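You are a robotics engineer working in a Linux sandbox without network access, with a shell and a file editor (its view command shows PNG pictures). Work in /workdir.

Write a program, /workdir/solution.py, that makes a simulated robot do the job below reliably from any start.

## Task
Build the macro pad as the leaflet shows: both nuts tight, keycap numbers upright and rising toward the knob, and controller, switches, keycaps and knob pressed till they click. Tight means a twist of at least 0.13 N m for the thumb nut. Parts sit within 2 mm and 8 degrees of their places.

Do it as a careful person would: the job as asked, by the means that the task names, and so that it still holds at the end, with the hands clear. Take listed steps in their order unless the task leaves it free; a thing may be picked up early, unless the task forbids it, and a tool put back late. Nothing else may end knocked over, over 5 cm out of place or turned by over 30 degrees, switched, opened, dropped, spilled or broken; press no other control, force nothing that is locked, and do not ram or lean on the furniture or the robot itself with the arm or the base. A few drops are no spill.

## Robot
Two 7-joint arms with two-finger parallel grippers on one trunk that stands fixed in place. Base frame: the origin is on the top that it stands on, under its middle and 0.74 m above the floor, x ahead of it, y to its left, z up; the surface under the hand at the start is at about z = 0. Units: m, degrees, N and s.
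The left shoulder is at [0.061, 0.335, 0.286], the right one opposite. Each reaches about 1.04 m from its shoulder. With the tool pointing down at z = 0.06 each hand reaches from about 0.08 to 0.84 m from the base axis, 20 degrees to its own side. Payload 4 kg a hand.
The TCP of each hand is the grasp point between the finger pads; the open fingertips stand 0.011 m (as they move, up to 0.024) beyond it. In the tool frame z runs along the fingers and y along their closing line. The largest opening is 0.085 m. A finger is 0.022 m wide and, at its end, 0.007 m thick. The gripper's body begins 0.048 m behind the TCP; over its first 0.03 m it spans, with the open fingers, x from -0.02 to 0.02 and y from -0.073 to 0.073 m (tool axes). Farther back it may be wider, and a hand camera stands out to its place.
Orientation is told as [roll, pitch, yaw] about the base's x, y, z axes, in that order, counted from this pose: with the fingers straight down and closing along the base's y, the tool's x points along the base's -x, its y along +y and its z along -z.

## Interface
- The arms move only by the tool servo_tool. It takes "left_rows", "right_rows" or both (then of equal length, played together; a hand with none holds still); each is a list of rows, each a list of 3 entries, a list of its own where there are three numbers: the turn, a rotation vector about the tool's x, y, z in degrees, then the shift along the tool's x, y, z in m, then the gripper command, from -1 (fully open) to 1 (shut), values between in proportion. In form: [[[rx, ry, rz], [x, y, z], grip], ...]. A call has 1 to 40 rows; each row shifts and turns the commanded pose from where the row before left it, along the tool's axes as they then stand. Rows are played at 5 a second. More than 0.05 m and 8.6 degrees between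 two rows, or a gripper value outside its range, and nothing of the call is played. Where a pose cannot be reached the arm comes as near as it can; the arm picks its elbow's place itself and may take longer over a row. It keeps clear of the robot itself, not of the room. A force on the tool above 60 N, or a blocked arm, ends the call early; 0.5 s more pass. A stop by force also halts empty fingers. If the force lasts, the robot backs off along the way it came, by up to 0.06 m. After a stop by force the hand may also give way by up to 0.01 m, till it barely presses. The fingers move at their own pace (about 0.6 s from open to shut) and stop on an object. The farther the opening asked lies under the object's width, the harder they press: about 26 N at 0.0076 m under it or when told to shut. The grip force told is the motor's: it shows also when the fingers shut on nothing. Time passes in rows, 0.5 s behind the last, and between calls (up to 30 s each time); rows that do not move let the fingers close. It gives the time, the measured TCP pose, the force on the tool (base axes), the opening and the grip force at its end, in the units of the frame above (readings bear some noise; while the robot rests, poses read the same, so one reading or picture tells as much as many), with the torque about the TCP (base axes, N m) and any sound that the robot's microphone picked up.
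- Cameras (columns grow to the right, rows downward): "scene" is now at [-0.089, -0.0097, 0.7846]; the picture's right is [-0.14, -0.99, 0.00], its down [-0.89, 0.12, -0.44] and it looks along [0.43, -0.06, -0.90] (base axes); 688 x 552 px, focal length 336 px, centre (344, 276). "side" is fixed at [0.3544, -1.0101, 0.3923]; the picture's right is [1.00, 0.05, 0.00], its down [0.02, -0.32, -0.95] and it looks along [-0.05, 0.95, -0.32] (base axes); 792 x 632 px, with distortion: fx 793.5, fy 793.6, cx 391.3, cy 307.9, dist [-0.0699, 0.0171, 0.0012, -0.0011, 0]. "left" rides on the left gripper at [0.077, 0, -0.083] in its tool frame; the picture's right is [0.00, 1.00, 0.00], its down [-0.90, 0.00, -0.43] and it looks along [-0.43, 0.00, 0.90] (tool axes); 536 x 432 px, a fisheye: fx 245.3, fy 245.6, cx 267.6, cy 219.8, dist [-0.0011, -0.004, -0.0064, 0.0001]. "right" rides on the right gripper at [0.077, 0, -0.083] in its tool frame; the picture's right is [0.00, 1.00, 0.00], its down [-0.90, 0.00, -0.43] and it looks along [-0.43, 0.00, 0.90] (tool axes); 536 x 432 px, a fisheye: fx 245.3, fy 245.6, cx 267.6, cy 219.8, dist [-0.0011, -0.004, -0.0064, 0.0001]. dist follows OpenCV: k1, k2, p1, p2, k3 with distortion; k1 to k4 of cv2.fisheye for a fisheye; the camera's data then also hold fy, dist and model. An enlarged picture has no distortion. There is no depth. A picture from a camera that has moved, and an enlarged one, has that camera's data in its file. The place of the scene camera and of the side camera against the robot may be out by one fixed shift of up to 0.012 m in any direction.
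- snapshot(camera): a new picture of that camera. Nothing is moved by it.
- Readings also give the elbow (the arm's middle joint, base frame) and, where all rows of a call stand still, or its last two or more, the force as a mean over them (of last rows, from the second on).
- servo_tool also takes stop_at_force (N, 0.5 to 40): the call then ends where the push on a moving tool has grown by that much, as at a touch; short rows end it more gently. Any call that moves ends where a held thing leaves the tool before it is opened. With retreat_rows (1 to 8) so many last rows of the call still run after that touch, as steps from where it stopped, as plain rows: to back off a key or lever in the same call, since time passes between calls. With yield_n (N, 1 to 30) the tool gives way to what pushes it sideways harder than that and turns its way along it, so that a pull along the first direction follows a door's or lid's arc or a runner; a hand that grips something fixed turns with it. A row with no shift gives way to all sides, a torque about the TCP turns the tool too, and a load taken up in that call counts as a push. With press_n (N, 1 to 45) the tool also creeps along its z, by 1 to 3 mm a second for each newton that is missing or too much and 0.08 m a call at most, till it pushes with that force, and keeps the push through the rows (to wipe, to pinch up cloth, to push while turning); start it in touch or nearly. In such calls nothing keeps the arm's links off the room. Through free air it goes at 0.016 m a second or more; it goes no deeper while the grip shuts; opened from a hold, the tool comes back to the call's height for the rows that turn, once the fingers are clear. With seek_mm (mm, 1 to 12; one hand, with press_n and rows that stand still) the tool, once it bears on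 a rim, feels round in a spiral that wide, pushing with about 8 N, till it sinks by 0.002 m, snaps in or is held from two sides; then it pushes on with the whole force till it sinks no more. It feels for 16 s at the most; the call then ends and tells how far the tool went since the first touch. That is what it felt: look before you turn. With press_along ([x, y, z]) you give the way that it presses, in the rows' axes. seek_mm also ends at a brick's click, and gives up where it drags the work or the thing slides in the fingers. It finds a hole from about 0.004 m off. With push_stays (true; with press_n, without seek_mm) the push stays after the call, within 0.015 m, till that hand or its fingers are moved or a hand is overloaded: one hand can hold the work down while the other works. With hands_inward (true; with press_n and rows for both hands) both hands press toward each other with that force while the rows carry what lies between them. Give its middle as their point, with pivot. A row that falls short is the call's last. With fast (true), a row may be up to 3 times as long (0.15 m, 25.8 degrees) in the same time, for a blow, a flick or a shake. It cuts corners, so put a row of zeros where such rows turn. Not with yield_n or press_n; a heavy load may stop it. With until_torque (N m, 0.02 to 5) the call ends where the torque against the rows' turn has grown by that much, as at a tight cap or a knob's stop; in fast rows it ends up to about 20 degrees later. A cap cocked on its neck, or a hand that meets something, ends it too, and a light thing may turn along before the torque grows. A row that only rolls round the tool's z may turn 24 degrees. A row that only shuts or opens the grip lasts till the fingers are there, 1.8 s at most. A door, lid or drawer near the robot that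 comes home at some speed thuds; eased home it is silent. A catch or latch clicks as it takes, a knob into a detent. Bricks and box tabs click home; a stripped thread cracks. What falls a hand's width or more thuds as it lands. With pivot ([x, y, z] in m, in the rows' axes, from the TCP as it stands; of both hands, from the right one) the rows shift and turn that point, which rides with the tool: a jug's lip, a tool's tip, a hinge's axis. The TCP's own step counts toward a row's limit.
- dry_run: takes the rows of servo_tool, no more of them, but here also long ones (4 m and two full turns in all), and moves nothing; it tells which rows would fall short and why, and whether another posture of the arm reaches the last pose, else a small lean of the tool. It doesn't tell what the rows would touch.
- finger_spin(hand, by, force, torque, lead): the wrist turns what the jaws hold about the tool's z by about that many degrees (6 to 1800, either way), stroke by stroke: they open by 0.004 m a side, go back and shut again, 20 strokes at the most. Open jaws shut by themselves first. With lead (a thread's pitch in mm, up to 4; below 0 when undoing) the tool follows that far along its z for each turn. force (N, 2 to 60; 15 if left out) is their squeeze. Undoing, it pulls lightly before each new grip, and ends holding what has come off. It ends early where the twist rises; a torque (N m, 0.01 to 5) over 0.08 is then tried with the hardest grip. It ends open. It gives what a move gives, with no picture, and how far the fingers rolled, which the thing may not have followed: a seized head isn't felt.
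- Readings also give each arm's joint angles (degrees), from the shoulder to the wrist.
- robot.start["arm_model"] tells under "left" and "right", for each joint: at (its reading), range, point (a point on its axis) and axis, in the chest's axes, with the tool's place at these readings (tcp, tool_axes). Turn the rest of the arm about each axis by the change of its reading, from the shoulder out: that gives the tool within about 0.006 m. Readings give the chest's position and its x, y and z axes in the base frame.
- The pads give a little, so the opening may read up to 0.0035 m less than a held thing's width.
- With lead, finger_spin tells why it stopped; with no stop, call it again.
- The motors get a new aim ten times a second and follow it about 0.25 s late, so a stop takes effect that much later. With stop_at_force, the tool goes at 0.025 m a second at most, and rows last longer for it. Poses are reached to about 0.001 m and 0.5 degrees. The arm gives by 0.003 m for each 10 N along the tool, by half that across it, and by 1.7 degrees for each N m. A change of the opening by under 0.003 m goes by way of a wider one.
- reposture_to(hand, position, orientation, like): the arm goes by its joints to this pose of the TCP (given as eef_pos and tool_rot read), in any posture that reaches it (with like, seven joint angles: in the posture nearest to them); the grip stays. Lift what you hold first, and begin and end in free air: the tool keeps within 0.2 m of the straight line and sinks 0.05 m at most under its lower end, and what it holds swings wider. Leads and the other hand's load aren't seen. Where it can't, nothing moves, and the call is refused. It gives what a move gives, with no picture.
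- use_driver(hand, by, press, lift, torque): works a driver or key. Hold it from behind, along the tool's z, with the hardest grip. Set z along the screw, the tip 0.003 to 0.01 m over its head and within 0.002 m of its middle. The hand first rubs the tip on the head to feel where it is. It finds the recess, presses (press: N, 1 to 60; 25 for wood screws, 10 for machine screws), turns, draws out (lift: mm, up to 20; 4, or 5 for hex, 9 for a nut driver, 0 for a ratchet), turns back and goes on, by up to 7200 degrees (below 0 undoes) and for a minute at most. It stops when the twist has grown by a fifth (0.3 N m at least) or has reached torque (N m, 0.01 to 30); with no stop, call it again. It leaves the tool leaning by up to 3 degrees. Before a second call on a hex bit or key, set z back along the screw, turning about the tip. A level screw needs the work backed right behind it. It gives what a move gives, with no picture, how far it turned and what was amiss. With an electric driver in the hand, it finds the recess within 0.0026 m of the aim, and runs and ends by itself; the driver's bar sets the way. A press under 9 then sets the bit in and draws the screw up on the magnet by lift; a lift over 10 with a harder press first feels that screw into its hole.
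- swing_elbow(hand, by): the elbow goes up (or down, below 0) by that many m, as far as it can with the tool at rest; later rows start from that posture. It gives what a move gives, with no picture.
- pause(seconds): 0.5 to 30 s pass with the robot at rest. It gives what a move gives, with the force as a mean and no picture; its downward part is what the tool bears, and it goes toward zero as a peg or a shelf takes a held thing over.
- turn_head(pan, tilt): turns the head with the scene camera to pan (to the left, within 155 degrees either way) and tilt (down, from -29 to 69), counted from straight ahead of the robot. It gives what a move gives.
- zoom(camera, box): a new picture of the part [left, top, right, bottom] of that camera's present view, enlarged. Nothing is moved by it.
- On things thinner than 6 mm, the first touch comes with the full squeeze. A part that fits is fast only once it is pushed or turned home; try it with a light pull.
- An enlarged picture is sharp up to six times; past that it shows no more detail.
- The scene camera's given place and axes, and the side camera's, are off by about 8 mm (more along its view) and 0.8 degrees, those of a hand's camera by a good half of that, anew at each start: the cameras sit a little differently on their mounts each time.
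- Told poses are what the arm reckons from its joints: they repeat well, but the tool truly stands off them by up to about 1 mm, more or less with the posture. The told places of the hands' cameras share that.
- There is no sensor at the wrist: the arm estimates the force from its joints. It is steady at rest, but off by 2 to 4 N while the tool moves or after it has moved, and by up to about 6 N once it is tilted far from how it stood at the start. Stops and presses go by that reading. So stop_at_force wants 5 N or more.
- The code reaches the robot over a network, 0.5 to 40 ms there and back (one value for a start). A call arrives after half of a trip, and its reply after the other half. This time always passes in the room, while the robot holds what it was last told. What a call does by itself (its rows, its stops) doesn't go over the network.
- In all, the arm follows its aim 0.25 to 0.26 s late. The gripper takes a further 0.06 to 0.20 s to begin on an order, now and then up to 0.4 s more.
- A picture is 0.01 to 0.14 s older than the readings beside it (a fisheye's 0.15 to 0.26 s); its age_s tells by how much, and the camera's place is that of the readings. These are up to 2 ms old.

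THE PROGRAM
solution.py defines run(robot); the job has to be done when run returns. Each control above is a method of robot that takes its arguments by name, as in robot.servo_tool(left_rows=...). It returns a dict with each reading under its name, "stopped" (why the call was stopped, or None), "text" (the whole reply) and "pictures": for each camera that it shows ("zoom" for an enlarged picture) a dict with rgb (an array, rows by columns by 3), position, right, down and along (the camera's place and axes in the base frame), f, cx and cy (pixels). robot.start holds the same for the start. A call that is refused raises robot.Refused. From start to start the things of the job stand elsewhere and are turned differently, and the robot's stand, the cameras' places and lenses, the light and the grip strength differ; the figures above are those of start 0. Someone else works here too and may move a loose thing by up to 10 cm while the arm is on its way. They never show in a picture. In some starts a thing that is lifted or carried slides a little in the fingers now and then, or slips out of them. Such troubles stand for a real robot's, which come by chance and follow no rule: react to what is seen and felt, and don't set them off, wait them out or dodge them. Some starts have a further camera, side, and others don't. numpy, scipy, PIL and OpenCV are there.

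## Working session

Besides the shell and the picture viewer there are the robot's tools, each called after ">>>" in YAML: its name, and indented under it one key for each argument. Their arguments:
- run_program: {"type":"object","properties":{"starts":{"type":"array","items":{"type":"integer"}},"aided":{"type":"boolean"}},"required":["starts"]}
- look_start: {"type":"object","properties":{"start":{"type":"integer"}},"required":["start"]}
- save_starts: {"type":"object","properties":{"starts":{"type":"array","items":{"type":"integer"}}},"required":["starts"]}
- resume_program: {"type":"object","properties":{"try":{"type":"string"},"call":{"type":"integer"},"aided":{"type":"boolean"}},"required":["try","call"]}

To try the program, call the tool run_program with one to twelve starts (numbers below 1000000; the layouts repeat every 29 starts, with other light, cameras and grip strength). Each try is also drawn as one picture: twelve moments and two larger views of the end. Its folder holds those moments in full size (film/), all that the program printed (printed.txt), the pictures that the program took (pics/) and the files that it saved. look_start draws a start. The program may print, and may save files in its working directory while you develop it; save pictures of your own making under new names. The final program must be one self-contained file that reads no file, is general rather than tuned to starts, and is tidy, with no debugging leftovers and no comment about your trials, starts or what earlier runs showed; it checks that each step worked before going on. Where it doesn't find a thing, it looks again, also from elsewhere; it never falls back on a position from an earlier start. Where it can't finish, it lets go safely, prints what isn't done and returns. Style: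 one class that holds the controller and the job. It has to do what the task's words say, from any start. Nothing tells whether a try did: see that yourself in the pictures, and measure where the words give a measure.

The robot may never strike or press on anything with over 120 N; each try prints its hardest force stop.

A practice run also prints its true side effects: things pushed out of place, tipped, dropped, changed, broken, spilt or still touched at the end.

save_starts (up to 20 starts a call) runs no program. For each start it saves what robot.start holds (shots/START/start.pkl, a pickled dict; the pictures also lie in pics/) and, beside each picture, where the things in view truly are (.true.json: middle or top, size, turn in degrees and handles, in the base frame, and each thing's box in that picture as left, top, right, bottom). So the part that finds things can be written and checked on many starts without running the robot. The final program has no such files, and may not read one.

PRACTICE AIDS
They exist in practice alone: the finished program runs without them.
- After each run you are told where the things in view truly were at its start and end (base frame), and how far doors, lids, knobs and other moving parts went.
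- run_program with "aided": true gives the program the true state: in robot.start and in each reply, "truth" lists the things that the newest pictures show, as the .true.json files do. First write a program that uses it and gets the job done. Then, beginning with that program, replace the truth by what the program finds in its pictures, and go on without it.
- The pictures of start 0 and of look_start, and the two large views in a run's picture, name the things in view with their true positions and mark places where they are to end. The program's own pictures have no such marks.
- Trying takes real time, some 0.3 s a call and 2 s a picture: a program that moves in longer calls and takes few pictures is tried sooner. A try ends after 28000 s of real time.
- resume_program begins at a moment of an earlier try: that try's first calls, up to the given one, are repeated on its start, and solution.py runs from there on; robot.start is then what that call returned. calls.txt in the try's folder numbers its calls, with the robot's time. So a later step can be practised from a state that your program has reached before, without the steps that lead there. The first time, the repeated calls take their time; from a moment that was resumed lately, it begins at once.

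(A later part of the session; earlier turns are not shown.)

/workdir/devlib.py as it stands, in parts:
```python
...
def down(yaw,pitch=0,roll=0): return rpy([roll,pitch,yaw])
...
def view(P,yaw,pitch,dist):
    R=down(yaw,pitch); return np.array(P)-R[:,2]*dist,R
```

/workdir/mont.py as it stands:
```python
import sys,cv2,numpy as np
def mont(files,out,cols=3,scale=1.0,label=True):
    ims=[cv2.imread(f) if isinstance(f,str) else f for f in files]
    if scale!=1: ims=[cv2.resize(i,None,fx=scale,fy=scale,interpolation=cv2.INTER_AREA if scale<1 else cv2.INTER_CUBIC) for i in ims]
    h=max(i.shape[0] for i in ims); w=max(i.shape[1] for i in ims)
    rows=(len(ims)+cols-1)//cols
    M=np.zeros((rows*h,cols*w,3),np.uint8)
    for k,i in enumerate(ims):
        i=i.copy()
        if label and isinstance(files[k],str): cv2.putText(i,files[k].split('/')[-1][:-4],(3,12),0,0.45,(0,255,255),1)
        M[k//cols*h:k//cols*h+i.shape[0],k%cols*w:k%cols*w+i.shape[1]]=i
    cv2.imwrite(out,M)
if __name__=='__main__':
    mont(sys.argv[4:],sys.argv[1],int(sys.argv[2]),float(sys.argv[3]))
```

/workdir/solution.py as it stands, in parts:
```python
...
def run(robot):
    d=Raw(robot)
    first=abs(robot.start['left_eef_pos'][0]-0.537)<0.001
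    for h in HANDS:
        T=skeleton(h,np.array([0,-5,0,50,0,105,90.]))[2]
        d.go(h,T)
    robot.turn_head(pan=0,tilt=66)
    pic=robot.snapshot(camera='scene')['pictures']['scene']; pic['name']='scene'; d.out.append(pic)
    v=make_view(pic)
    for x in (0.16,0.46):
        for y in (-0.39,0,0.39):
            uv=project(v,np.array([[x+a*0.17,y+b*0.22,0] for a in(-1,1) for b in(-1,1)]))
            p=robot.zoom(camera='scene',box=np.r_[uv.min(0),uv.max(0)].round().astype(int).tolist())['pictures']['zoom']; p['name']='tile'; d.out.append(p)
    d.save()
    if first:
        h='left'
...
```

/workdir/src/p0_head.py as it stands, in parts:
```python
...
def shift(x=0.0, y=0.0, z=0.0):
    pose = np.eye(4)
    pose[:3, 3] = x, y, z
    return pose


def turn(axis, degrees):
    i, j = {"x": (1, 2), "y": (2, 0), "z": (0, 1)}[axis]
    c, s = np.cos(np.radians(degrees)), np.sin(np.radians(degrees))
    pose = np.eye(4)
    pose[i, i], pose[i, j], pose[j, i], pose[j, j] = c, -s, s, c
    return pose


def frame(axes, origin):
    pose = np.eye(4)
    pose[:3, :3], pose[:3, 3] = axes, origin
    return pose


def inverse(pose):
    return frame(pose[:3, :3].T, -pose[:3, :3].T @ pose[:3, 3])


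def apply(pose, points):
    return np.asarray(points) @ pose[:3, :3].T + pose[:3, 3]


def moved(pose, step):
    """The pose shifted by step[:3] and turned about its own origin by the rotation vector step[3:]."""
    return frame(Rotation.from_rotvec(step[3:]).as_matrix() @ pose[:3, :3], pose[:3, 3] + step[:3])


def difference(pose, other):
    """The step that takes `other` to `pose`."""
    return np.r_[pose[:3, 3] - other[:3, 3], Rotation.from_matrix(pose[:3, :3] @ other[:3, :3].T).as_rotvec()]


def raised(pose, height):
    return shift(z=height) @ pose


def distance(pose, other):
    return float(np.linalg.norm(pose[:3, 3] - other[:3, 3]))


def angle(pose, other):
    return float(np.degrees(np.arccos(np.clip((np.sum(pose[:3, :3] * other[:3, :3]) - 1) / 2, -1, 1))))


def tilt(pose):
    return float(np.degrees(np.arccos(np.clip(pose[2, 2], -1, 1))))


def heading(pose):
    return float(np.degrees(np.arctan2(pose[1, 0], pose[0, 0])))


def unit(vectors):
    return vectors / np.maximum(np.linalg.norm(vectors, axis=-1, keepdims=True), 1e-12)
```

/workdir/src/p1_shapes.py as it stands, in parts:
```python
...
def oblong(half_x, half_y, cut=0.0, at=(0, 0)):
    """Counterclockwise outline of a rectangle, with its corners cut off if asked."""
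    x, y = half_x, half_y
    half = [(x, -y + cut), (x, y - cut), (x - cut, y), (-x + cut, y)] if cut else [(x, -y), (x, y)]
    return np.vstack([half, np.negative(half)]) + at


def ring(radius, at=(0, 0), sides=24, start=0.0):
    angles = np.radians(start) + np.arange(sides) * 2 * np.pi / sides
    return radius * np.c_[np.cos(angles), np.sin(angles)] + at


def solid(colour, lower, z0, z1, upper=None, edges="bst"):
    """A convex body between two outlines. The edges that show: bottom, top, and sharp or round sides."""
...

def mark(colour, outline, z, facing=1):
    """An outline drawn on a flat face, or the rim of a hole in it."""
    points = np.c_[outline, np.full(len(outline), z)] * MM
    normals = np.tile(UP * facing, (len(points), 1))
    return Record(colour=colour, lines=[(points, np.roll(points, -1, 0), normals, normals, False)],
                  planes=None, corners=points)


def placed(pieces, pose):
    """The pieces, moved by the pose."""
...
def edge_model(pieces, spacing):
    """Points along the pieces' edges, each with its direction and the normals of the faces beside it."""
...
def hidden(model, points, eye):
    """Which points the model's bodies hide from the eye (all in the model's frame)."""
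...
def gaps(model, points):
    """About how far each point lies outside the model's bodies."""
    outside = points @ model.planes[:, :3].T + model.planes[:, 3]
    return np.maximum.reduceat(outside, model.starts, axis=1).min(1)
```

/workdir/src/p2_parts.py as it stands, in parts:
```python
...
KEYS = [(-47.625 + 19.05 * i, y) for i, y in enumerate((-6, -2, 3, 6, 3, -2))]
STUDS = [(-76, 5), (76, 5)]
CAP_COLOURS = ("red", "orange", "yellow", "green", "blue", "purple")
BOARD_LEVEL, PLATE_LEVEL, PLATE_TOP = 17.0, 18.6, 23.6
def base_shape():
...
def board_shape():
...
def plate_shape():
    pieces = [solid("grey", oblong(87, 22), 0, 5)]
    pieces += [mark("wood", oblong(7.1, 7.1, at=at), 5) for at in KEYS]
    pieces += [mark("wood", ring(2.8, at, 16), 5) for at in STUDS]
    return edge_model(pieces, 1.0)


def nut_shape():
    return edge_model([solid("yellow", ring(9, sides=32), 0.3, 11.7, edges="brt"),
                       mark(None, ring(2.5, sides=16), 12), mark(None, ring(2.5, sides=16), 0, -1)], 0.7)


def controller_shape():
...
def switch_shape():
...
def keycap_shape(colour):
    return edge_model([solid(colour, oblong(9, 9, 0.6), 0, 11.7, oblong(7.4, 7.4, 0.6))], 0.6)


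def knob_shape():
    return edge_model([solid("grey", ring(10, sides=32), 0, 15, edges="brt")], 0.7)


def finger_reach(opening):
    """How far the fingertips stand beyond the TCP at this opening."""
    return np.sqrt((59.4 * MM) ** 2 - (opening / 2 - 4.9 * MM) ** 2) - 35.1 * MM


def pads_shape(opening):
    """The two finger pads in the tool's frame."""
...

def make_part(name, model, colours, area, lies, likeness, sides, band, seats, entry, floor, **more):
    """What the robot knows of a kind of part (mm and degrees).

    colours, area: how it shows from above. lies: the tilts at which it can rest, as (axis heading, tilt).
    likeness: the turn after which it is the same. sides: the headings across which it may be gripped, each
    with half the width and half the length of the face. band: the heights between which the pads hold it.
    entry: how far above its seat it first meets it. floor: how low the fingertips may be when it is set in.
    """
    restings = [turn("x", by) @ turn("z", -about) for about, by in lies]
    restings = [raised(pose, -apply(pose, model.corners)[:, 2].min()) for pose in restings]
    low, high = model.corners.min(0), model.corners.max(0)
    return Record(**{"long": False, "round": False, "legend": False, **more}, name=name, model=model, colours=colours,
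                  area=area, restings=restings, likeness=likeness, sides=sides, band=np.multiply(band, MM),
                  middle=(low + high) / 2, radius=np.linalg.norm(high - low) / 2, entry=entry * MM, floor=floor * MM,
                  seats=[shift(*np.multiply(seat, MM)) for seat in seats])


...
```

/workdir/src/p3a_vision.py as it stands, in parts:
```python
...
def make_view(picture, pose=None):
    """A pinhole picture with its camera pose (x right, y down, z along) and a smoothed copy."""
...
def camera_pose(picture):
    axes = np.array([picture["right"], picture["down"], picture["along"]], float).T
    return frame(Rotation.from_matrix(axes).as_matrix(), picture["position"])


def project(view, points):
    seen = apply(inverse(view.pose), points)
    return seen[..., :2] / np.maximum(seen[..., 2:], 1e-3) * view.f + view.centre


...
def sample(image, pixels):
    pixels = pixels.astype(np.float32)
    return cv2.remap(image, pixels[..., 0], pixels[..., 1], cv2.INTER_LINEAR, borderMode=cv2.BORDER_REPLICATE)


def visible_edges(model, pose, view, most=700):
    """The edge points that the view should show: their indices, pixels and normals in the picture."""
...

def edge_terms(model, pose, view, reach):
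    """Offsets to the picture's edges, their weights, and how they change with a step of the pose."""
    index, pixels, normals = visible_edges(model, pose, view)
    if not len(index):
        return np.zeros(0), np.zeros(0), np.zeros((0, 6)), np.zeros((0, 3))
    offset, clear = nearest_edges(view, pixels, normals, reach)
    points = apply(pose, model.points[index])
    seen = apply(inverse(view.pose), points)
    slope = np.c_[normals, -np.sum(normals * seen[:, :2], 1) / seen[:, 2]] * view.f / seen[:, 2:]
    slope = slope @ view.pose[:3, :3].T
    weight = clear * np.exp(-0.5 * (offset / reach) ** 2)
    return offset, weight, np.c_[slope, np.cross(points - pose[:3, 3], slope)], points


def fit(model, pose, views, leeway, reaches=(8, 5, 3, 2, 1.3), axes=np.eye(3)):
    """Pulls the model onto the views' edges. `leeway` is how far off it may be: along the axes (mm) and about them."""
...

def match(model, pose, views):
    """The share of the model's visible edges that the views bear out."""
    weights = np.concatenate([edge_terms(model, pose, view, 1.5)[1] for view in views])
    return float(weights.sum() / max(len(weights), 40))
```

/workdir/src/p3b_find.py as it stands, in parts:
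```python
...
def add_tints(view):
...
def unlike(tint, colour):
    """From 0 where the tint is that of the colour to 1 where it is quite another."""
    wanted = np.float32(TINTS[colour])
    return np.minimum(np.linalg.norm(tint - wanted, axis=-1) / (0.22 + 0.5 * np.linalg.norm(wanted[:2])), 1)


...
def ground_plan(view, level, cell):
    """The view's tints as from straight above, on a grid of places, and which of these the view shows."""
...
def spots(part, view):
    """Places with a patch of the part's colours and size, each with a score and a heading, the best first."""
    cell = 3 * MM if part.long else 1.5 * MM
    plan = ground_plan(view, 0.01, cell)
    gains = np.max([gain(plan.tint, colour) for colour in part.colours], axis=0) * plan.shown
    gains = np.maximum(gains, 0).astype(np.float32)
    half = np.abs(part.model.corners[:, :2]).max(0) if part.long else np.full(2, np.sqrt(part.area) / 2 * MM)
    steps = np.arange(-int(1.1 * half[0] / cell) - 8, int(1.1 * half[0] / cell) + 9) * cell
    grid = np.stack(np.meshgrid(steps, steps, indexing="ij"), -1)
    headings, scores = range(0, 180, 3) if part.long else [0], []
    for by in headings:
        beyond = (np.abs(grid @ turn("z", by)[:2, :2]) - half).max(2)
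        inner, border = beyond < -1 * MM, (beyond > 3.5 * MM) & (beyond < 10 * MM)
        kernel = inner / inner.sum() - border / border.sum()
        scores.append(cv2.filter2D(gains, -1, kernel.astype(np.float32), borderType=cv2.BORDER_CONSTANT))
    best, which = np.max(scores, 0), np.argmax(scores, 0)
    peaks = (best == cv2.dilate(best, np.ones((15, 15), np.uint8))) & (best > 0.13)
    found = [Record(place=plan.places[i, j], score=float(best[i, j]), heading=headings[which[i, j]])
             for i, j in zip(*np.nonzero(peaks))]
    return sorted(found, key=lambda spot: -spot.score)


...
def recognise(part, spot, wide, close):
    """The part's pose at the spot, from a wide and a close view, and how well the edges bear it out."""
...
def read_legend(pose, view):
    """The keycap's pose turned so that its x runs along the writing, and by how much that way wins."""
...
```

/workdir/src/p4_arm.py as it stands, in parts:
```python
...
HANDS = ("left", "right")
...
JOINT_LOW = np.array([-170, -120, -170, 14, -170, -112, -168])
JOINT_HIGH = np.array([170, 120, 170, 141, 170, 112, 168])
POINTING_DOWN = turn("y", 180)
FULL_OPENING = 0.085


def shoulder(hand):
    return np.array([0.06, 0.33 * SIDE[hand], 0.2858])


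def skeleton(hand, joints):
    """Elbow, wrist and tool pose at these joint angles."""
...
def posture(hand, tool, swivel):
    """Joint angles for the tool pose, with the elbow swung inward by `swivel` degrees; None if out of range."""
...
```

View /workdir/pics/a.png

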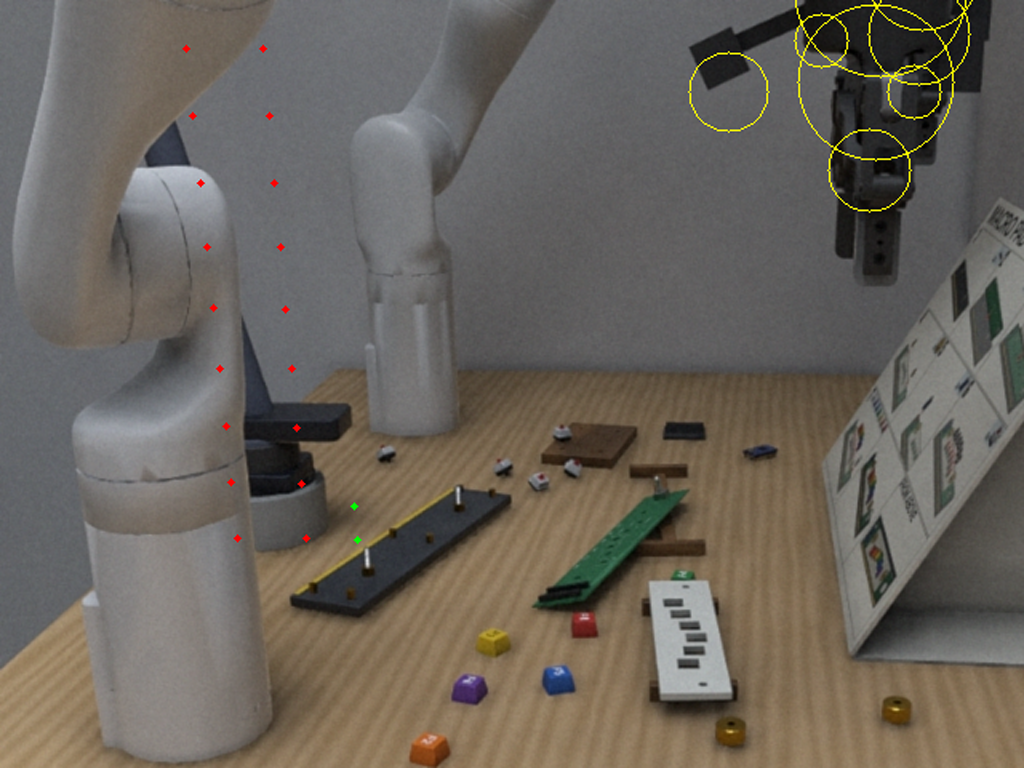

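```bash
cd /workdir; python3 - <<'EOF'
s=open('src/p3b_find.py').read()
s=s.replace("""    best, which = np.max(scores, 0), np.argmax(scores, 0)
""","""    best, which = np.max(scores, 0), np.argmax(scores, 0)
    best *= cv2.erode(np.uint8(plan.shown), np.ones((19, 19), np.uint8), borderValue=0)
""")
s+='''

def measure_room(view):
    """Walls, the leaflet and other tall things, as solids, from a view of the whole table."""
    plan = ground_plan(view, 0, 4 * MM)
    x, y = plan.places[..., 0], plan.places[..., 1]
    wood = cv2.morphologyEx(np.uint8((unlike(plan.tint, "wood") < 0.55) & plan.shown), cv2.MORPH_OPEN, np.ones((3, 3)))
    lefts, backs = np.where(wood, y, 0).max(1), np.where(wood, x, 0).max(0)
    left, back = np.percentile(lefts[lefts > 0], 60), np.percentile(backs[backs > 0], 70)
    tall = (wood == 0) & (x > 0.42) & (x < back - 0.02) & (y < left - 0.02) & plan.shown
    tall = cv2.morphologyEx(np.uint8(tall), cv2.MORPH_OPEN, np.ones((22, 22)), borderValue=0)
    count, numbers = cv2.connectedComponents(tall)
    lean = turn("z", -90) @ turn("x", 60)
    sheet = edge_model(placed([solid(None, oblong(213, 152, at=(0, 152)), -2, 0, edges="t")], lean), 4)
    wedge = solid(None, oblong(90, 213, at=(90, 0)), 0, 263, oblong(14, 213, at=(166, 0)))
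    solids = [block(-1, 2, left, left + 1, 2), block(back, back + 1, -2, 2, 2)]
    for number in range(1, count):
        patch = numbers == number
        front = patch & (x < x[patch].min() + 0.07)
        starts = [shift(x[patch].min() + ahead, (y[front].min() + y[front].max()) / 2) for ahead in (0, 0.025, 0.05)]
        poses = [fit(sheet, start, [view], (30, 30, 1, 0.3, 0.3, 10), (12, 8, 5, 3, 2, 1.3)) for start in starts]
        pose = max(poses, key=lambda pose: match(sheet, pose, [view]))
        if match(sheet, pose, [view]) > 0.7:
            solids += placed([wedge], pose)
        else:
            solids.append(block(x[patch].min(), back, y[patch].min(), y[patch].max(), 0.3))
    return solids
'''
open('src/p3b_find.py','w').write(s)

s=open('src/p1_shapes.py').read()
s=s.replace('''def mark(colour''','''def block(x0, x1, y0, y1, top, bottom=0.0):
    """An upright box, given in m."""
    return solid(None, np.array([(x1, y0), (x1, y1), (x0, y1), (x0, y0)]) / MM, bottom / MM, top / MM, edges="t")


def mark(colour''')
open('src/p1_shapes.py','w').write(s)

s=open('src/p2_parts.py').read()
s=s[:s.index('def make_part')]+'''def fingers_shape(opening):
    """The two fingers as plain blocks in the tool's frame: the pads and their thicker backs."""
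    inner, tip = opening / 2, finger_reach(opening)
    finger = [block(-0.011, 0.011, inner, inner + 0.007, tip, tip - 0.038),
              block(-0.008, 0.008, inner, inner + 0.014, tip - 0.007, tip - 0.038),
              block(-0.016, 0.016, inner + 0.003, inner + 0.04, tip - 0.038, -0.08)]
    return edge_model(finger + placed(finger, turn("z", 180)), 2.0)


def make_part(name, model, colours, area, lies, likeness, sides, band, lowest, seats, entry, slack, **more):
    """What the robot knows of a kind of part (mm and degrees).

    colours, area: how it shows from above. lies: how it can rest, as (heading of the tilt's axis, tilt).
    likeness: the turn after which its shape is the same. sides: the headings across which it may be gripped,
    each with half the width and half the length of the face. band: the heights between which the pads hold it.
    lowest: how low on it the fingertips may be. entry: how far above its seat it first meets it.
    slack: how far above its seat it may be let go.
    """
    restings = [turn("x", by) @ turn("z", -about) for about, by in lies]
    restings = [raised(pose, -apply(pose, model.corners)[:, 2].min()) for pose in restings]
    low, high = model.corners.min(0), model.corners.max(0)
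    return Record(**{"long": False, "round": False, "legend": False, **more}, name=name, model=model, colours=colours,
                  area=area, restings=restings, likeness=likeness, sides=sides, band=np.multiply(band, MM),
                  lowest=lowest * MM, middle=(low + high) / 2, radius=np.linalg.norm(high - low) / 2,
                  seats=[shift(*np.multiply(seat, MM)) for seat in seats], entry=entry * MM, slack=slack * MM)


def make_kit():
    return Record(
        base=make_part("base", base_shape(), ("dark", "yellow"), 15700, [(0, 0)], 360,
                       [(90, 30, 12)], (1, 10), 1, [], 0, 0, long=True),
        board=make_part("board", board_shape(), ("green",), 11000, [(0, 0)], 360,
                        [(90, 22, 30)], (0, 1.6), -4, [(0, 0, BOARD_LEVEL)], 17, 9, long=True),
        plate=make_part("plate", plate_shape(), ("grey",), 7600, [(0, 0)], 360,
                        [(90, 22, 30)], (0, 5), 0.8, [(0, 0, PLATE_LEVEL)], 15.4, 8, long=True),
        nut=make_part("nut", nut_shape(), ("yellow",), 260, [(0, 0), (0, 90)], 15,
                      [(by, 9, 1) for by in range(0, 180, 15)], (0.6, 11.4), 2.5,
                      [(*at, PLATE_TOP) for at in STUDS], 10.4, 0, round=True),
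        controller=make_part("controller", controller_shape(), ("blue",), 480,
                             [(0, 0), (0, 180), (90, 101), (270, 101)], 360,
                             [(0, 9, 15)], (4.5, 8), 4, [(-112, 0, BOARD_LEVEL + 2.6)], 4, 1.5),
        switch=make_part("switch", switch_shape(), ("grey", "red"), 250,
                         [(0, by) for by in (0, 31.3, 74, 110, 136)], 90,
                         [(0, 7.8, 7), (90, 7.8, 7)], (0, 1), -2.2, [(*at, PLATE_TOP) for at in KEYS], 8, 3.5),
        caps=[make_part(f"keycap F{i + 1}", keycap_shape(colour), (colour,), 330, [(0, 0), (0, 97.8), (0, 180)], 90,
                        [(0, 9, 7), (90, 9, 7)], (1, 11.7), 2, [(*KEYS[i], PLATE_TOP + 6)], 5, 1, legend=True)
              for i, colour in enumerate(CAP_COLOURS)],
        knob=make_part("knob", knob_shape(), ("grey",), 300, [(0, 0), (0, 90), (0, 180)], 15,
                       [(by, 10, 1) for by in range(0, 180, 15)], (1, 14), 3,
                       [(112, 0, BOARD_LEVEL + 10)], 12, 1, round=True))
'''
open('src/p2_parts.py','w').write(s)

s=open('src/p4_arm.py').read()
s=s.replace("FULL_OPENING = 0.085\n",'''FULL_OPENING = 0.085
PARKED = np.array([0, -5, 0, 50, 0, 105, 90.0])
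CAMERA = frame(np.array([[0, -0.9026, -0.4304], [1, 0, 0], [0, -0.4304, 0.9026]]), [0.077, 0, -0.083])
TRAVEL_HEIGHT = 0.1
''')
s+='''

def robot_solids():
    """The mast with its foot and bracket, and the arms' fixed columns."""
    return [solid(None, ring(49, sides=12), 0, 45), solid(None, ring(40, sides=12), 45, 300),
            block(0, 0.074, -0.021, 0.021, 0.117, 0.087),
            solid(None, ring(25, (-20, 0), 8), 110, 850, ring(70, (-150, 0), 8))] + [
        solid(None, ring(48, shoulder(hand)[:2] / MM, 12), 0, 340) for hand in HANDS]


def hand_balls(opening):
    """Balls (x, y, z, radius) in the tool's frame that fill the hand; the first four are the fingertips."""
    tip, balls = finger_reach(opening), []
    for side in (-1, 1):
        balls[:0] = [(x, side * (opening / 2 + 0.005), tip - 0.008, 0.008) for x in (-0.005, 0.005)]
        balls += [(0, side * (opening / 2 + 0.014), -0.022, 0.016), (0, side * (0.043 + 0.1 * opening), -0.052, 0.021),
                  (0.045, side * 0.025, -0.17, 0.024)]
    return np.array(balls + [(0, 0, -0.06, 0.025), (0, 0, -0.105, 0.038), (0, 0, -0.145, 0.044), (0, 0, -0.195, 0.044),
                             (0, 0, -0.25, 0.044), (0.083, 0, -0.098, 0.018), (0.055, 0, -0.115, 0.012)])


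def arm_balls(hand, joints):
    """Balls in the base frame that fill the arm from the elbow's side of the shoulder to the wrist."""
    elbow, wrist, _ = skeleton(hand, joints)
    upper = np.linspace(shoulder(hand), elbow, 6)[2:]
    return np.vstack([np.c_[upper, np.full(4, 0.062)], np.c_[np.linspace(elbow, wrist, 5)[1:], np.full(4, 0.058)]])


def upright_tool(place, yaw, lean=0.0):
    """The tool pointing down at a place, its camera toward `yaw`; a lean above zero lifts the camera."""
    return shift(*place) @ turn("z", yaw + 180) @ POINTING_DOWN @ turn("y", lean)


def grasps(part, pose, for_seat):
    """Ways to grip the part where it lies: the tool's pose, the part's width, the lean and how well it is held."""
    support = 0.0 if part.long else max(apply(pose, part.model.corners)[:, 2].min(), 0.0)
    across, deep = np.meshgrid(np.arange(-8, 8.1, 2) * MM, np.arange(-12, 6.1, 0.4) * MM, indexing="ij")
    for by, half_width, half_length in part.sides:
        face = pose @ turn("z", by)
        if abs(face[2, 0]) > (0.4 if part.long else 0.15):
            continue
        tip, length = finger_reach(2 * half_width * MM), min(half_length, 11) * MM
        centre = apply(face, [0, 0, part.band.mean()])
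        band = apply(face, [(0, y, z) for y in np.linspace(-length, length, 7) for z in np.linspace(*part.band, 5)])
        for yaw in (heading(face) - 90, heading(face) + 90):
            level = upright_tool(centre, yaw)
            own = np.degrees(np.arctan2(-pose[:3, 2] @ level[:3, 0], -pose[:3, 2] @ level[:3, 2]))
            leans = {round(own + more) for more in (0, 10, -10, 20, -20, 31, -31, 42, -42)} if for_seat else set()
            for lean in sorted(leans or {0, 15, -15, 30, -25, 45, 55}):
                if not -36 <= lean <= 58:
                    continue
                start = upright_tool(centre, yaw, lean) @ shift(z=-tip)
                offsets = np.stack([across, np.zeros_like(across), deep], -1)
                corners = apply(start, offsets[..., None, :] + [(-0.011, 0, tip), (0.011, 0, tip)])
                free = corners[..., 2].min(-1) > support + 0.7 * MM
                if for_seat:
                    free &= apply(inverse(pose), corners)[..., 2].min(-1) > part.lowest
                inside = apply(inverse(start), band) - offsets[..., None, :]
                bite = np.minimum(0.011 - np.abs(inside[..., 0]), tip - inside[..., 2])
                holds = np.clip(bite / (3 * MM), 0, 1).mean(-1) * free
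                for i, j in enumerate(np.argmax(holds + 0.001 * free * deep / MM, axis=1)):
                    if holds[i, j] > 0.03:
                        yield Record(tool=start @ shift(*offsets[i, j]), width=2 * half_width * MM, lean=lean,
                                     kind=(by, yaw, lean), hold=holds[i, j], offset=across[i, j], slant=lean - own)


def crowding(part, pose, tool, opening, view):
    """The share of the fingers' room that the view shows taken up by something other than the part."""
    tip = finger_reach(opening)
    points = apply(tool, [(x, side * (opening / 2 + y * MM), tip - z * MM) for side in (-1, 1)
                          for x in np.linspace(-0.012, 0.012, 7) for y, z in ((0, 0), (4, 0), (8, 0), (15, 8))])
    back = inverse(pose)
    points = points[~hidden(part.model, apply(back, points + 2 * (points - view.pose[:3, 3]) * 0.2),
                            apply(back, view.pose[:3, 3]))]
    tints = sample(view.tint, project(view, points)[None])[0] if len(points) else np.zeros((0, 3))
    taken = np.where(unlike(tints, "brown") < 0.5, 0.4, 1.0) * (unlike(tints, "wood") > 0.55)
    return float(taken.sum() / 56)
'''
open('src/p4_arm.py','w').write(s)
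EOF
cat > /tmp/t.py <<'EOF'
exec(open('/workdir/dev/lib.py').read())
import json
for k in range(20):
    s=pickle.load(open(f'shots/{k}/start.pkl','rb')); v=add_tints(make_view(s['pictures']['scene']))
    so=measure_room(v); b=json.load(open(f'shots/{k}/pics/000_scene.true.json'))['things'][0]
    print(k,'L',round(so[0].corners[:,1].min(),2),'B',round(so[1].corners[:,0].min(),2),[(np.round([p.corners[:,0].min(),p.corners[:,1].min(),p.corners[:,1].max(),p.corners[:,2].max()],2).tolist()) for p in so[2:]],s['left_eef_pos'],s['right_eef_pos'],b['centre'][:2],b['yaw'])
print(upright_tool([0,0,0],90,30)[:3,:3], apply(upright_tool([0,0,0],90,30),CAMERA[:3,3]))
EOF
python3 /tmp/t.py
```

```text
0 L 0.57 B 0.71 [[0.47, -0.85, -0.75, 0.3], [0.48, -0.25, 0.19, 0.26]] [0.537, 0.0792, 0.3164] [0.4521, -0.3033, 0.2859] [0.133, -0.042] -107.0
1 L 0.61 B 0.73 [[0.42, -0.85, -0.57, 0.3], [0.48, -0.2, 0.24, 0.26]] [0.3756, 0.0197, 0.2694] [0.5671, -0.3992, 0.2406] [0.292, -0.004] -84.0
2 L 0.6 B 0.7 [[0.45, -0.85, -0.74, 0.3], [0.44, -0.19, 0.25, 0.27]] [0.5407, 0.0532, 0.3199] [0.4464, -0.3092, 0.3056] [0.269, -0.031] -89.0
3 L 0.56 B 0.7 [[0.42, -0.85, -0.73, 0.3], [0.46, -0.36, 0.09, 0.26]] [0.4599, 0.0132, 0.2408] [0.3969, -0.4854, 0.3259] [0.247, -0.039] -87.0
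4 L 0.74 B 0.74 [[0.5, -0.78, -0.57, 0.3], [0.5, 0.02, 0.45, 0.26]] [0.5297, 0.2771, 0.276] [0.4218, -0.1825, 0.3365] [0.311, 0.078] -84.0
5 L 0.49 B 0.74 [[0.42, -0.85, -0.73, 0.3], [0.51, -0.23, 0.24, 0.3]] [0.4529, -0.0791, 0.3453] [0.4283, -0.5065, 0.3085] [0.296, -0.065] -92.0
6 L 0.73 B 0.73 [[0.49, -0.85, -0.58, 0.3], [0.52, -0.17, 0.26, 0.26]] [0.4197, 0.1882, 0.3348] [0.4886, -0.238, 0.2548] [0.281, 0.083] -91.0
7 L 0.47 B 0.76 [[0.42, -0.85, -0.71, 0.3], [0.52, -0.3, 0.14, 0.26]] [0.5389, -0.064, 0.3193] [0.473, -0.6182, 0.2688] [0.188, -0.049] 70.0
8 L 0.62 B 0.72 [[0.42, -0.85, -0.67, 0.3], [0.45, -0.27, 0.17, 0.26]] [0.4428, 0.124, 0.3133] [0.5205, -0.2643, 0.2778] [0.22, 0.137] 7.0
9 L 0.75 B 0.73 [[0.42, 0.57, 0.73, 0.3], [0.48, -0.71, -0.57, 0.3], [0.51, -0.09, 0.34, 0.26]] [0.4913, 0.4114, 0.292] [0.4454, -0.1141, 0.3013] [0.292, 0.124] -94.0
10 L 0.41 B 0.73 [[0.42, -0.85, -0.75, 0.3], [0.5, -0.46, 0.01, 0.3]] [0.3759, -0.0167, 0.2753] [0.41, -0.4739, 0.3285] [0.178, -0.138] -27.0
11 L 0.5 B 0.7 [[0.42, -0.85, -0.6, 0.3], [0.47, -0.29, 0.17, 0.3]] [0.5429, -0.016, 0.3158] [0.5411, -0.4729, 0.2471] [0.29, -0.007] -89.0
12 L 0.79 B 0.7 [[0.46, -0.73, -0.53, 0.3], [0.46, -0.08, 0.36, 0.26]] [0.4635, 0.2843, 0.3026] [0.4353, -0.1495, 0.3473] [0.185, 0.079] -90.0
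13 L 0.73 B 0.75 [[0.5, -0.85, -0.58, 0.3], [0.52, -0.06, 0.38, 0.26]] [0.4995, 0.2142, 0.248] [0.4707, -0.272, 0.2624] [0.246, 0.064] 88.0
14 L 0.69 B 0.68 [[0.42, -0.85, -0.63, 0.3], [0.44, -0.13, 0.3, 0.26]] [0.4251, 0.1758, 0.2933] [0.5003, -0.2129, 0.3007] [0.264, 0.093] -94.0
15 L 0.72 B 0.75 [[0.5, -0.85, -0.58, 0.3], [0.5, -0.03, 0.42, 0.26]] [0.4306, 0.161, 0.292] [0.4702, -0.2729, 0.3367] [0.204, 0.033] 9.0
16 L 0.73 B 0.72 [[0.42, -0.85, -0.58, 0.3], [0.42, 0.61, 0.71, 0.3], [0.51, -0.14, 0.3, 0.26]] [0.5057, 0.3831, 0.3111] [0.3752, -0.0292, 0.3213] [0.202, 0.21] 171.0
17 L 0.7 B 0.73 [[0.42, -0.85, -0.61, 0.3], [0.49, -0.16, 0.27, 0.26]] [0.4453, 0.1148, 0.2643] [0.4952, -0.3076, 0.2785] [0.253, 0.078] -93.0
18 L 0.63 B 0.72 [[0.42, -0.85, -0.65, 0.3], [0.48, -0.16, 0.31, 0.3]] [0.4345, 0.1506, 0.2915] [0.4891, -0.2368, 0.3184] [0.146, 0.086] 70.0
19 L 0.61 B 0.73 [[0.49, -0.85, -0.69, 0.3], [0.49, -0.21, 0.23, 0.26]] [0.4449, 0.1164, 0.2573] [0.5365, -0.2875, 0.237] [0.309, 0.012] -86.0
[[ 0.     1.     0.   ]
 [ 0.866 -0.     0.5  ]
 [ 0.5    0.    -0.866]] [0.    0.025 0.11 ]
```

```bash
cd /workdir; cat > src/p6a_robot.py <<'EOF'


class MacroPadBuilder:
    """Controls the robot and does the job."""

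    def __init__(self, robot):
        self.robot, self.reading, self.kit = robot, robot.start, make_kit()
        self.aim = {hand: self.tool(hand) for hand in HANDS}
        self.opening = dict.fromkeys(HANDS, FULL_OPENING)
        self.mount = {hand: np.eye(4) for hand in HANDS}
        self.held = dict.fromkeys(HANDS)
        self.at_rest = True
        self.furniture = [block(-1, 2, 0.4, 2, 2), block(0.68, 2, -2, 2, 2), block(0.45, 2, -2, 2, 0.2)]
        self.scene_error = np.eye(4)
        self.room = self.pad = self.assembly = None
        self.fitted, self.surveys, self.visited = [], [], []
        self.update_room()

    # ------------------------------------------------------------ readings and plain moves

    def call(self, control, **arguments):
        reply = getattr(self.robot, control)(**arguments)
        dev.called(self, control, arguments, reply)  #dev
        if "left_eef_pos" in reply:
            self.reading = reply
        return reply

    def tool(self, hand):
        axes = Rotation.from_euler("xyz", self.reading[f"{hand}_tool_rot"], degrees=True).as_matrix()
        return frame(axes, self.reading[f"{hand}_eef_pos"]) @ POINTING_DOWN

    def joints(self, hand):
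        return np.array(self.reading[f"{hand}_joint angles"])

    def width(self, hand):
        return self.reading[f"{hand}_width"]

    def glide(self, hand, goal, speed=0.12, **options):
        """Moves the tool along a straight line; tells why it stopped early, if it did."""
        start, grip = self.aim[hand], 1 - 2 * self.opening[hand] / FULL_OPENING
        step = difference(goal, start)
        count = int(np.clip(np.ceil(max(np.linalg.norm(step[:3]) * 5 / speed, angle(goal, start) / 7)), 1, 40))
        rows = []
        for i in range(count):
            back = moved(start, step * i / count)[:3, :3].T / count
            rows.append([np.degrees(back @ step[3:]).tolist(), (back @ step[:3]).tolist(), float(grip)])
        stopped = self.call("servo_tool", **{f"{hand}_rows": rows}, **options)["stopped"]
        self.aim[hand], self.at_rest = self.tool(hand) if stopped else goal, False
        return stopped

    def nudge(self, hand, goal):
        """Moves the tool until its readings, which friction keeps a little off the aim, agree with the goal."""
        self.glide(hand, goal, 0.05)
        for _ in range(3):
            error = difference(goal, self.tool(hand))
            if np.linalg.norm(error[:2]) < 0.45 * MM and abs(error[2]) < MM and np.linalg.norm(error[3:]) < 0.007:
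                break
            self.glide(hand, moved(goal, 0.7 * error))
            self.aim[hand] = goal

    def set_opening(self, hand, opening):
        self.opening[hand] = min(opening, FULL_OPENING)
        self.glide(hand, self.aim[hand])

    def reposture(self, hand, goal, joints):
        turned = Rotation.from_matrix((goal @ POINTING_DOWN)[:3, :3]).as_euler("xyz", degrees=True)
        stopped = self.call("reposture_to", hand=hand, position=goal[:3, 3].tolist(), orientation=turned.tolist(),
                            like=joints.tolist())["stopped"]
        self.aim[hand], self.at_rest = self.tool(hand) if stopped else goal, False
        return stopped

    # ------------------------------------------------------------ keeping clear of things

    def update_room(self):
        self.room = edge_model(robot_solids() + placed(self.furniture, self.scene_error), 1000)

    def clearance(self, hand, joints, tool, opening, load=None):
        """The least gap between the arm, with what it holds, and the room."""
        balls = hand_balls(opening)
        balls[:, :3] = apply(tool, balls[:, :3])
        body = balls[4:]
        least = np.min(body[2:, 2] - body[2:, 3]) - 0.012
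        balls = np.vstack([balls, arm_balls(hand, joints)])
        if load is not None:
            corners = apply(tool @ load.pose, load.part.model.corners[:8])
            balls = np.vstack([balls, np.c_[corners, np.zeros(8)]])
        return min(least, np.min(gaps(self.room, balls[:, :3]) - balls[:, 3]))

    def column(self, hand, bottom, opening, rise, load=None):
        """A way down to a tool pose: from travelling height along the tool, and the last `rise` straight down."""
        near = raised(bottom, rise)
        top = near @ shift(z=min(TRAVEL_HEIGHT - near[2, 3], 0) / near[2, 2] * -1 if False else 0)
        top = near @ shift(z=max(TRAVEL_HEIGHT - near[2, 3], 0) / near[2, 2])
        best = None
        for swivel in (0, 15, -15, 30, -30, 50):
            poses = (bottom, near, top) if rise else (top,)
            ways = [posture(hand, pose, swivel) for pose in poses]
            if any(way is None for way in ways) or np.ptp(ways, axis=0).max() > 40:
                continue
            gap = min(self.clearance(hand, way, pose, opening, load) for way, pose in zip(ways, poses))
            strain = np.max(np.maximum(JOINT_LOW + 10 - ways, ways - (JOINT_HIGH - 10)), initial=0) / 10
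            cost = (0.006 * abs(swivel) + 40 * max(0.02 - gap, 0) + 0.4 * strain + 0.02 * max(22 - abs(ways[0][5]), 0))
            if gap > 0.002 and (best is None or cost < best.cost):
                best = Record(hand=hand, bottom=bottom, near=near, top=top, joints=ways[-1], cost=cost, gap=gap)
            if best is not None and best.cost < 0.1:
                break
        return best

    def path_is_clear(self, hand, start, end):
        opening, load = self.width(hand), self.held[hand]
        gaps_, heights = [], []
        for joints in np.linspace(start, end, int(np.abs(end - start).max() / 6) + 3):
            tool = skeleton(hand, joints)[2]
            gaps_.append(self.clearance(hand, joints, tool, opening, load))
            ends = [(0, 0, 0.024)] if load is None else apply(load.pose, load.part.model.corners[:8])
            heights.append(apply(tool, ends)[:, 2].min())
        return (min(gaps_) >= min(gaps_[0] - 0.003, gaps_[-1] - 0.003, 0.015)
                and min(heights) >= min(heights[0] - 0.004, heights[-1] - 0.004, 0.065))

    def travel(self, hand, goal, joints):
        """Takes the arm through free air to a posture, by a detour where the direct way is not clear."""
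        start = self.joints(hand)
        if np.abs(joints - start).max() < 8 and distance(goal, self.aim[hand]) < 0.06:
            return self.glide(hand, goal) is None
        chance = np.random.default_rng(0)
        detours = [None] + [np.clip((start + joints) / 2 + [0, -10, 0, 0, 0, 5, 0] + chance.normal(size=7)
                                    * [30, 15, 8, 20, 10, 15, 60] * (0.2 + i / 150), JOINT_LOW, JOINT_HIGH)
                            for i in range(300)]
        refusals = 0
        for via in detours:
            legs = [self.joints(hand), joints] if via is None else [self.joints(hand), via, joints]
            if all(self.path_is_clear(hand, *leg) for leg in zip(legs, legs[1:])):
                try:
                    if via is not None and self.reposture(hand, skeleton(hand, via)[2], via):
                        return False
                    return self.reposture(hand, goal, joints) is None
                except self.robot.Refused as refusal:
                    dev.note("refused", np.round(joints), via, refusal)  #dev
                    refusals += 1
                    if refusals == 3:
                        break
        dev.note("no path", np.round(start), np.round(joints))  #dev
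        return False

    def is_parked(self, hand):
        return self.tool(hand)[2, 3] > 0.55

    def park(self, hand):
        if not (self.is_parked(hand) or self.travel(hand, skeleton(hand, PARKED)[2], PARKED) or self.is_parked(hand)):
            raise RuntimeError(f"the {hand} arm finds no way to its parking place")

    def enter(self, column):
        """Goes to the top of a column, with the other arm out of the way."""
        self.park(HANDS[column.hand == "left"])
        return self.travel(column.hand, column.top, column.joints)

    def leave(self, hand, rise=0.025):
        """Goes straight up, and on along the tool to travelling height."""
        near = raised(self.aim[hand], rise)
        top = near @ shift(z=max(TRAVEL_HEIGHT - near[2, 3], 0) / near[2, 2])
        if tilt(near) < 175:
            self.glide(hand, near, 0.08)
        self.glide(hand, top)

    def effort(self, column):
        """What it costs to get to a column and work there."""
        return column.cost + 0.002 * np.abs(column.joints - self.joints(column.hand)).max()
EOF
sed -i '/if False else 0/d' src/p6a_robot.py
cat > src/p6b_look.py <<'EOF'

    # ------------------------------------------------------------ looking

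    def look(self, hand, point, zoom):
        """An enlarged picture from the hand's camera, centred on a point."""
        if not self.at_rest:
            self.call("pause", seconds=0.5)
            self.at_rest = True
        tool, lens = self.tool(hand), self.robot_lens(hand)
        x, y, z = apply(inverse(tool @ CAMERA @ self.mount[hand]), point)
        size = np.array(lens["rgb"].shape[1::-1])
        half = size / 2 / zoom
        middle = (lens["cx"], lens["cy"]) + lens["f"] * np.arctan2(np.hypot(x, y), z) * unit(np.array([x, y]))
        middle = np.clip(middle, half, size - half)
        box = np.round(np.r_[middle - half, middle + half]).astype(int).tolist()
        picture = self.call("zoom", camera=hand, box=box)["pictures"]["zoom"]
        view = make_view(picture, camera_pose(picture) @ self.mount[hand])
        view.covers = [(fingers_shape(self.width(hand)), tool)]
        return view

    def robot_lens(self, hand):
        return self.lenses[hand]

    def calibrate(self, hand):
        """Finds where the hand's camera truly sits, from how it sees the finger pads."""
        self.set_opening(hand, 0.028)
        for _ in range(3):
            self.mount[hand] = np.eye(4)
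            view = self.look(hand, apply(self.tool(hand), [0, 0, 0.004]), 3.2)
            view.covers, view.pose = [], inverse(self.tool(hand)) @ view.pose
            pads = pads_shape(self.width(hand))
            offsets = itertools.product(np.arange(-9, 9.1, 1), np.arange(-9, 9.1, 1), (-8, 0, 8))
            starts = [shift(*CAMERA[:3, :3] @ offset * MM) for offset in offsets]
            starts.sort(key=lambda start: -match(pads, start, [view], 5, 120))
            poses = [fit(pads, start, [view], (4, 4, 4, 0.4, 0.4, 0.4), (6, 4, 2, 1.3)) for start in starts[:25]]
            pose = max(poses, key=lambda pose: match(pads, pose, [view]))
            dev.show(f"pads_{hand}", view, [(pads, pose)], match(pads, pose, [view]), difference(pose, np.eye(4))[:3] / MM)  #dev
            if match(pads, pose, [view]) > 0.6:
                self.mount[hand] = inverse(view.pose) @ inverse(pose) @ view.pose
                return
            self.glide(hand, self.aim[hand] @ turn("z", -20))
        raise RuntimeError(f"the {hand} camera does not make out the fingers")

    def survey(self):
        """Looks over the table with the head's camera; the first time, it also measures the room."""
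        for hand in HANDS:
            self.park(hand)
        self.call("turn_head", pan=0, tilt=66)
        self.call("pause", seconds=0.5)
        whole = add_tints(make_view(self.call("snapshot", camera="scene")["pictures"]["scene"]))
        if not self.surveys:
            self.furniture = measure_room(whole)
            self.update_room()
        self.surveys, self.visited = [whole], []
        for x, y in itertools.product((0.14, 0.46), (-0.42, 0, 0.42)):
            corners = project(whole, [(x + a * 0.18, y + b * 0.24, 0) for a in (-1, 1) for b in (-1, 1)])
            box = np.clip(np.r_[corners.min(0), corners.max(0)], 0, np.tile(whole.size, 2)).round().astype(int)
            picture = self.call("zoom", camera="scene", box=box.tolist())["pictures"]["zoom"]
            self.surveys.append(add_tints(make_view(picture)))
        for view in self.surveys:
            view.pose = self.scene_error @ view.pose

    def in_plain_sight(self, place, view):
        """Whether neither the robot nor the furniture stands between a place and the camera."""
        ray = np.linspace(place, view.pose[:3, 3], 60)[:40]
        return place[0] > -0.08 and gaps(self.room, ray).min() > 0.004

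    def sightings(self, part, views, least):
        """Spots in the views where the part may lie, the likeliest first."""
        known = [apply(self.pad @ seat, other.middle) for other, seat in self.fitted if not other.long]
        known += [place for name, place in self.visited if name in (part.name, None)]
        found = []
        for view in views:
            found += [spot for spot in spots(part, view) if spot.score > least and self.in_plain_sight(spot.place, view)]
        result = []
        for spot in sorted(found, key=lambda spot: -spot.score):
            if part.long or all(np.linalg.norm((spot.place - place)[:2]) > 0.017 for place in known):
                known.append(spot.place)
                result.append(spot)
        return result

    def hover(self, place, height, hands):
        """Brings a camera over a place, at about that height, and tells whose it is."""
        options = []
        for hand, yaw, lean, off in itertools.product(hands, range(0, 360, 30), (0, 20, -20), (10, 35)):
            tool = upright_tool((0, 0, 0), yaw, lean)
            sight = apply(tool @ turn("y", -off), UP)
            tool = shift(*(place - sight * height - apply(tool, CAMERA[:3, 3]))) @ tool
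            column = self.column(hand, tool, self.width(hand), 0, self.held[hand])
            if column is not None:
                cost = self.effort(column) + 0.01 * (abs(lean) + abs(off - lean - 10)) + 1.5 * hands.index(hand)
                options.append((cost, column))
        for _, column in sorted(options, key=lambda option: option[0])[:3]:
            if self.enter(column):
                return column.hand
        return None

    def hands_for(self, *places):
        """Both hands, first the one that reaches the places more easily."""
        def trouble(hand):
            spans = [np.linalg.norm((place - shoulder(hand))[:2]) for place in places]
            return sum(max(0.27 - span, 0) + 2 * max(span - 0.68, 0) + 0.02 * span for span in spans) \
                + 0.01 * self.is_parked(hand)
        return sorted(HANDS, key=trouble)

    def inspect(self, part, place, hands):
        """Looks for the part at a place, and round it; gives its pose and the wide view, or None."""
        hand = self.hover(place, 0.33 if part.long else 0.2, hands)
        if hand is None:
            return None
        wide = add_tints(self.look(hand, place, 2))
        self.surveys.append(wide)
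        options = self.sightings(part, [wide], 0.25)
        options.sort(key=lambda spot: 4 * np.linalg.norm(spot.place - place) - spot.score)
        for spot in options[:3]:
            if np.linalg.norm(spot.place - place) > 0.14:
                continue
            close = wide if part.long else self.look(hand, spot.place, 6)
            found = recognise(part, spot, wide, close)
            dev.show(part.name, close, [(part.model, found.pose)], found.edges, found.colours, spot.score, dev.pp(found.pose))  #dev
            if found.edges > part.clear and found.colours > 0.25:
                found.view, found.hand, found.read = wide, hand, False
                if part.legend and tilt(found.pose) < 45:
                    found.pose, lead = read_legend(found.pose, close)
                    dev.note("legend", lead, dev.pp(found.pose))  #dev
                    found.read = lead > 0.1
                return found
            self.visited.append((part.name, spot.place))
        return None

    def find(self, part, near=None, seat=None):
        """Finds the part: near where it last was, where the pictures show its colour, then from place to place."""
        def try_at(place):
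            found = self.inspect(part, place, self.hands_for(place, place if seat is None else seat[:3, 3]))
            self.visited += [] if found else [(part.name, place)]
            return found

        def try_sightings(views, least, most):
            for _ in range(most):
                options = self.sightings(part, views, least)
                if part.long:
                    tried = [place for name, place in self.visited if name == part.name]
                    options = [spot for spot in options
                               if all(np.linalg.norm(spot.place - place) > 0.03 for place in tried)]
                if not options:
                    return None
                found = try_at(options[0].place)
                if found:
                    return found
            return None

        found = near is not None and try_at(np.r_[near[:2], 0.01])
        found = found or try_sightings(self.surveys[:1] if part.long else self.surveys[1:7], part.faint, 3)
        if not found:
            self.survey()
            found = try_sightings(self.surveys[:1] if part.long else self.surveys[1:7], part.faint, 3)
        for x, y in () if found else SEARCH_PLACES:
            place = np.array([x, y, 0.01])
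            hand = self.hover(place, 0.34, self.hands_for(place))
            found = hand and try_sightings([add_tints(self.look(hand, place, 2))], 0.8 * part.faint, 2)
            if found:
                break
        if not found:
            raise RuntimeError(f"the {part.name} is nowhere to be seen")
        return found
EOF
python3 - <<'EOF'
s=open('/workdir/src/p3a_vision.py').read()
s=s.replace('''def edge_terms(model, pose, view, reach):''','''def edge_terms(model, pose, view, reach, most=700):''').replace("index, pixels, normals = visible_edges(model, pose, view)","index, pixels, normals = visible_edges(model, pose, view, most)")
s=s.replace('''def match(model, pose, views):''','''def match(model, pose, views, reach=1.5, most=700):''').replace("edge_terms(model, pose, view, 1.5)[1]","edge_terms(model, pose, view, reach, most)[1]")
open('/workdir/src/p3a_vision.py','w').write(s)
s=open('/workdir/src/p6b_look.py').read()
s=s.replace('''    def robot_lens(self, hand):
        return self.lenses[hand]

''','').replace("self.robot_lens(hand)","self.lenses[hand]")
open('/workdir/src/p6b_look.py','w').write(s)
s=open('/workdir/src/p6a_robot.py').read()
s=s.replace("        self.mount = {","        self.lenses = {hand: robot.start[\"pictures\"][hand] for hand in HANDS} if \"pictures\" in robot.start and \"left\" in robot.start[\"pictures\"] else None\n        self.mount = {")
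open('/workdir/src/p6a_robot.py','w').write(s)
s=open('/workdir/src/p2_parts.py').read()
s=s.replace('"legend": False, **more}','"legend": False, "clear": 0.55, "faint": 0.35, **more}')
open('/workdir/src/p2_parts.py','w').write(s)
s=open('/workdir/src/p4_arm.py').read()
s=s.replace("TRAVEL_HEIGHT = 0.1\n","""TRAVEL_HEIGHT = 0.1
SEARCH_PLACES = [(0.15, 0.48), (0.15, 0.18), (0.4, 0.45), (0.4, 0.15), (0.0, 0.5), (0.0, 0.16), (0.6, 0.42),
                 (0.15, -0.48), (0.15, -0.18), (0.4, -0.45), (0.4, -0.15), (0.0, -0.5), (0.0, -0.16), (0.6, -0.42)]
""")
open('/workdir/src/p4_arm.py','w').write(s)
EOF
python3 -c "
import pickle;s=pickle.load(open('/workdir/shots/0/start.pkl','rb'));print(s.keys());print({k:(v if k!='rgb' else v.shape) for k,v in s['pictures']['left'].items()})"
```

```text
dict_keys(['stopped', 'text', 't', 'left_eef_pos', 'left_tool_rot', 'left_wrist_force', 'left_moment', 'left_width', 'left_grasp_force', 'left_joint angles', 'left_elbow', 'right_eef_pos', 'right_tool_rot', 'right_wrist_force', 'right_moment', 'right_width', 'right_grasp_force', 'right_joint angles', 'right_elbow', 'chest position', 'chest axes', 'head pan, tilt', 'pictures', 'arm_model'])
{'position': array([0.4606, 0.0792, 0.399 ]), 'right': array([ 0.0018,  1.    , -0.0019]), 'down': array([ 9.026e-01, -8.000e-04,  4.304e-01]), 'along': array([ 0.4304, -0.0025, -0.9026]), 'f': 245.3, 'cx': 267.6, 'cy': 219.8, 'fy': 245.6, 'dist': array([-0.0011, -0.004 , -0.0064,  0.0001]), 'model': 'fisheye', 'age_s': 0.241, 'rgb': (432, 536, 3)}
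```

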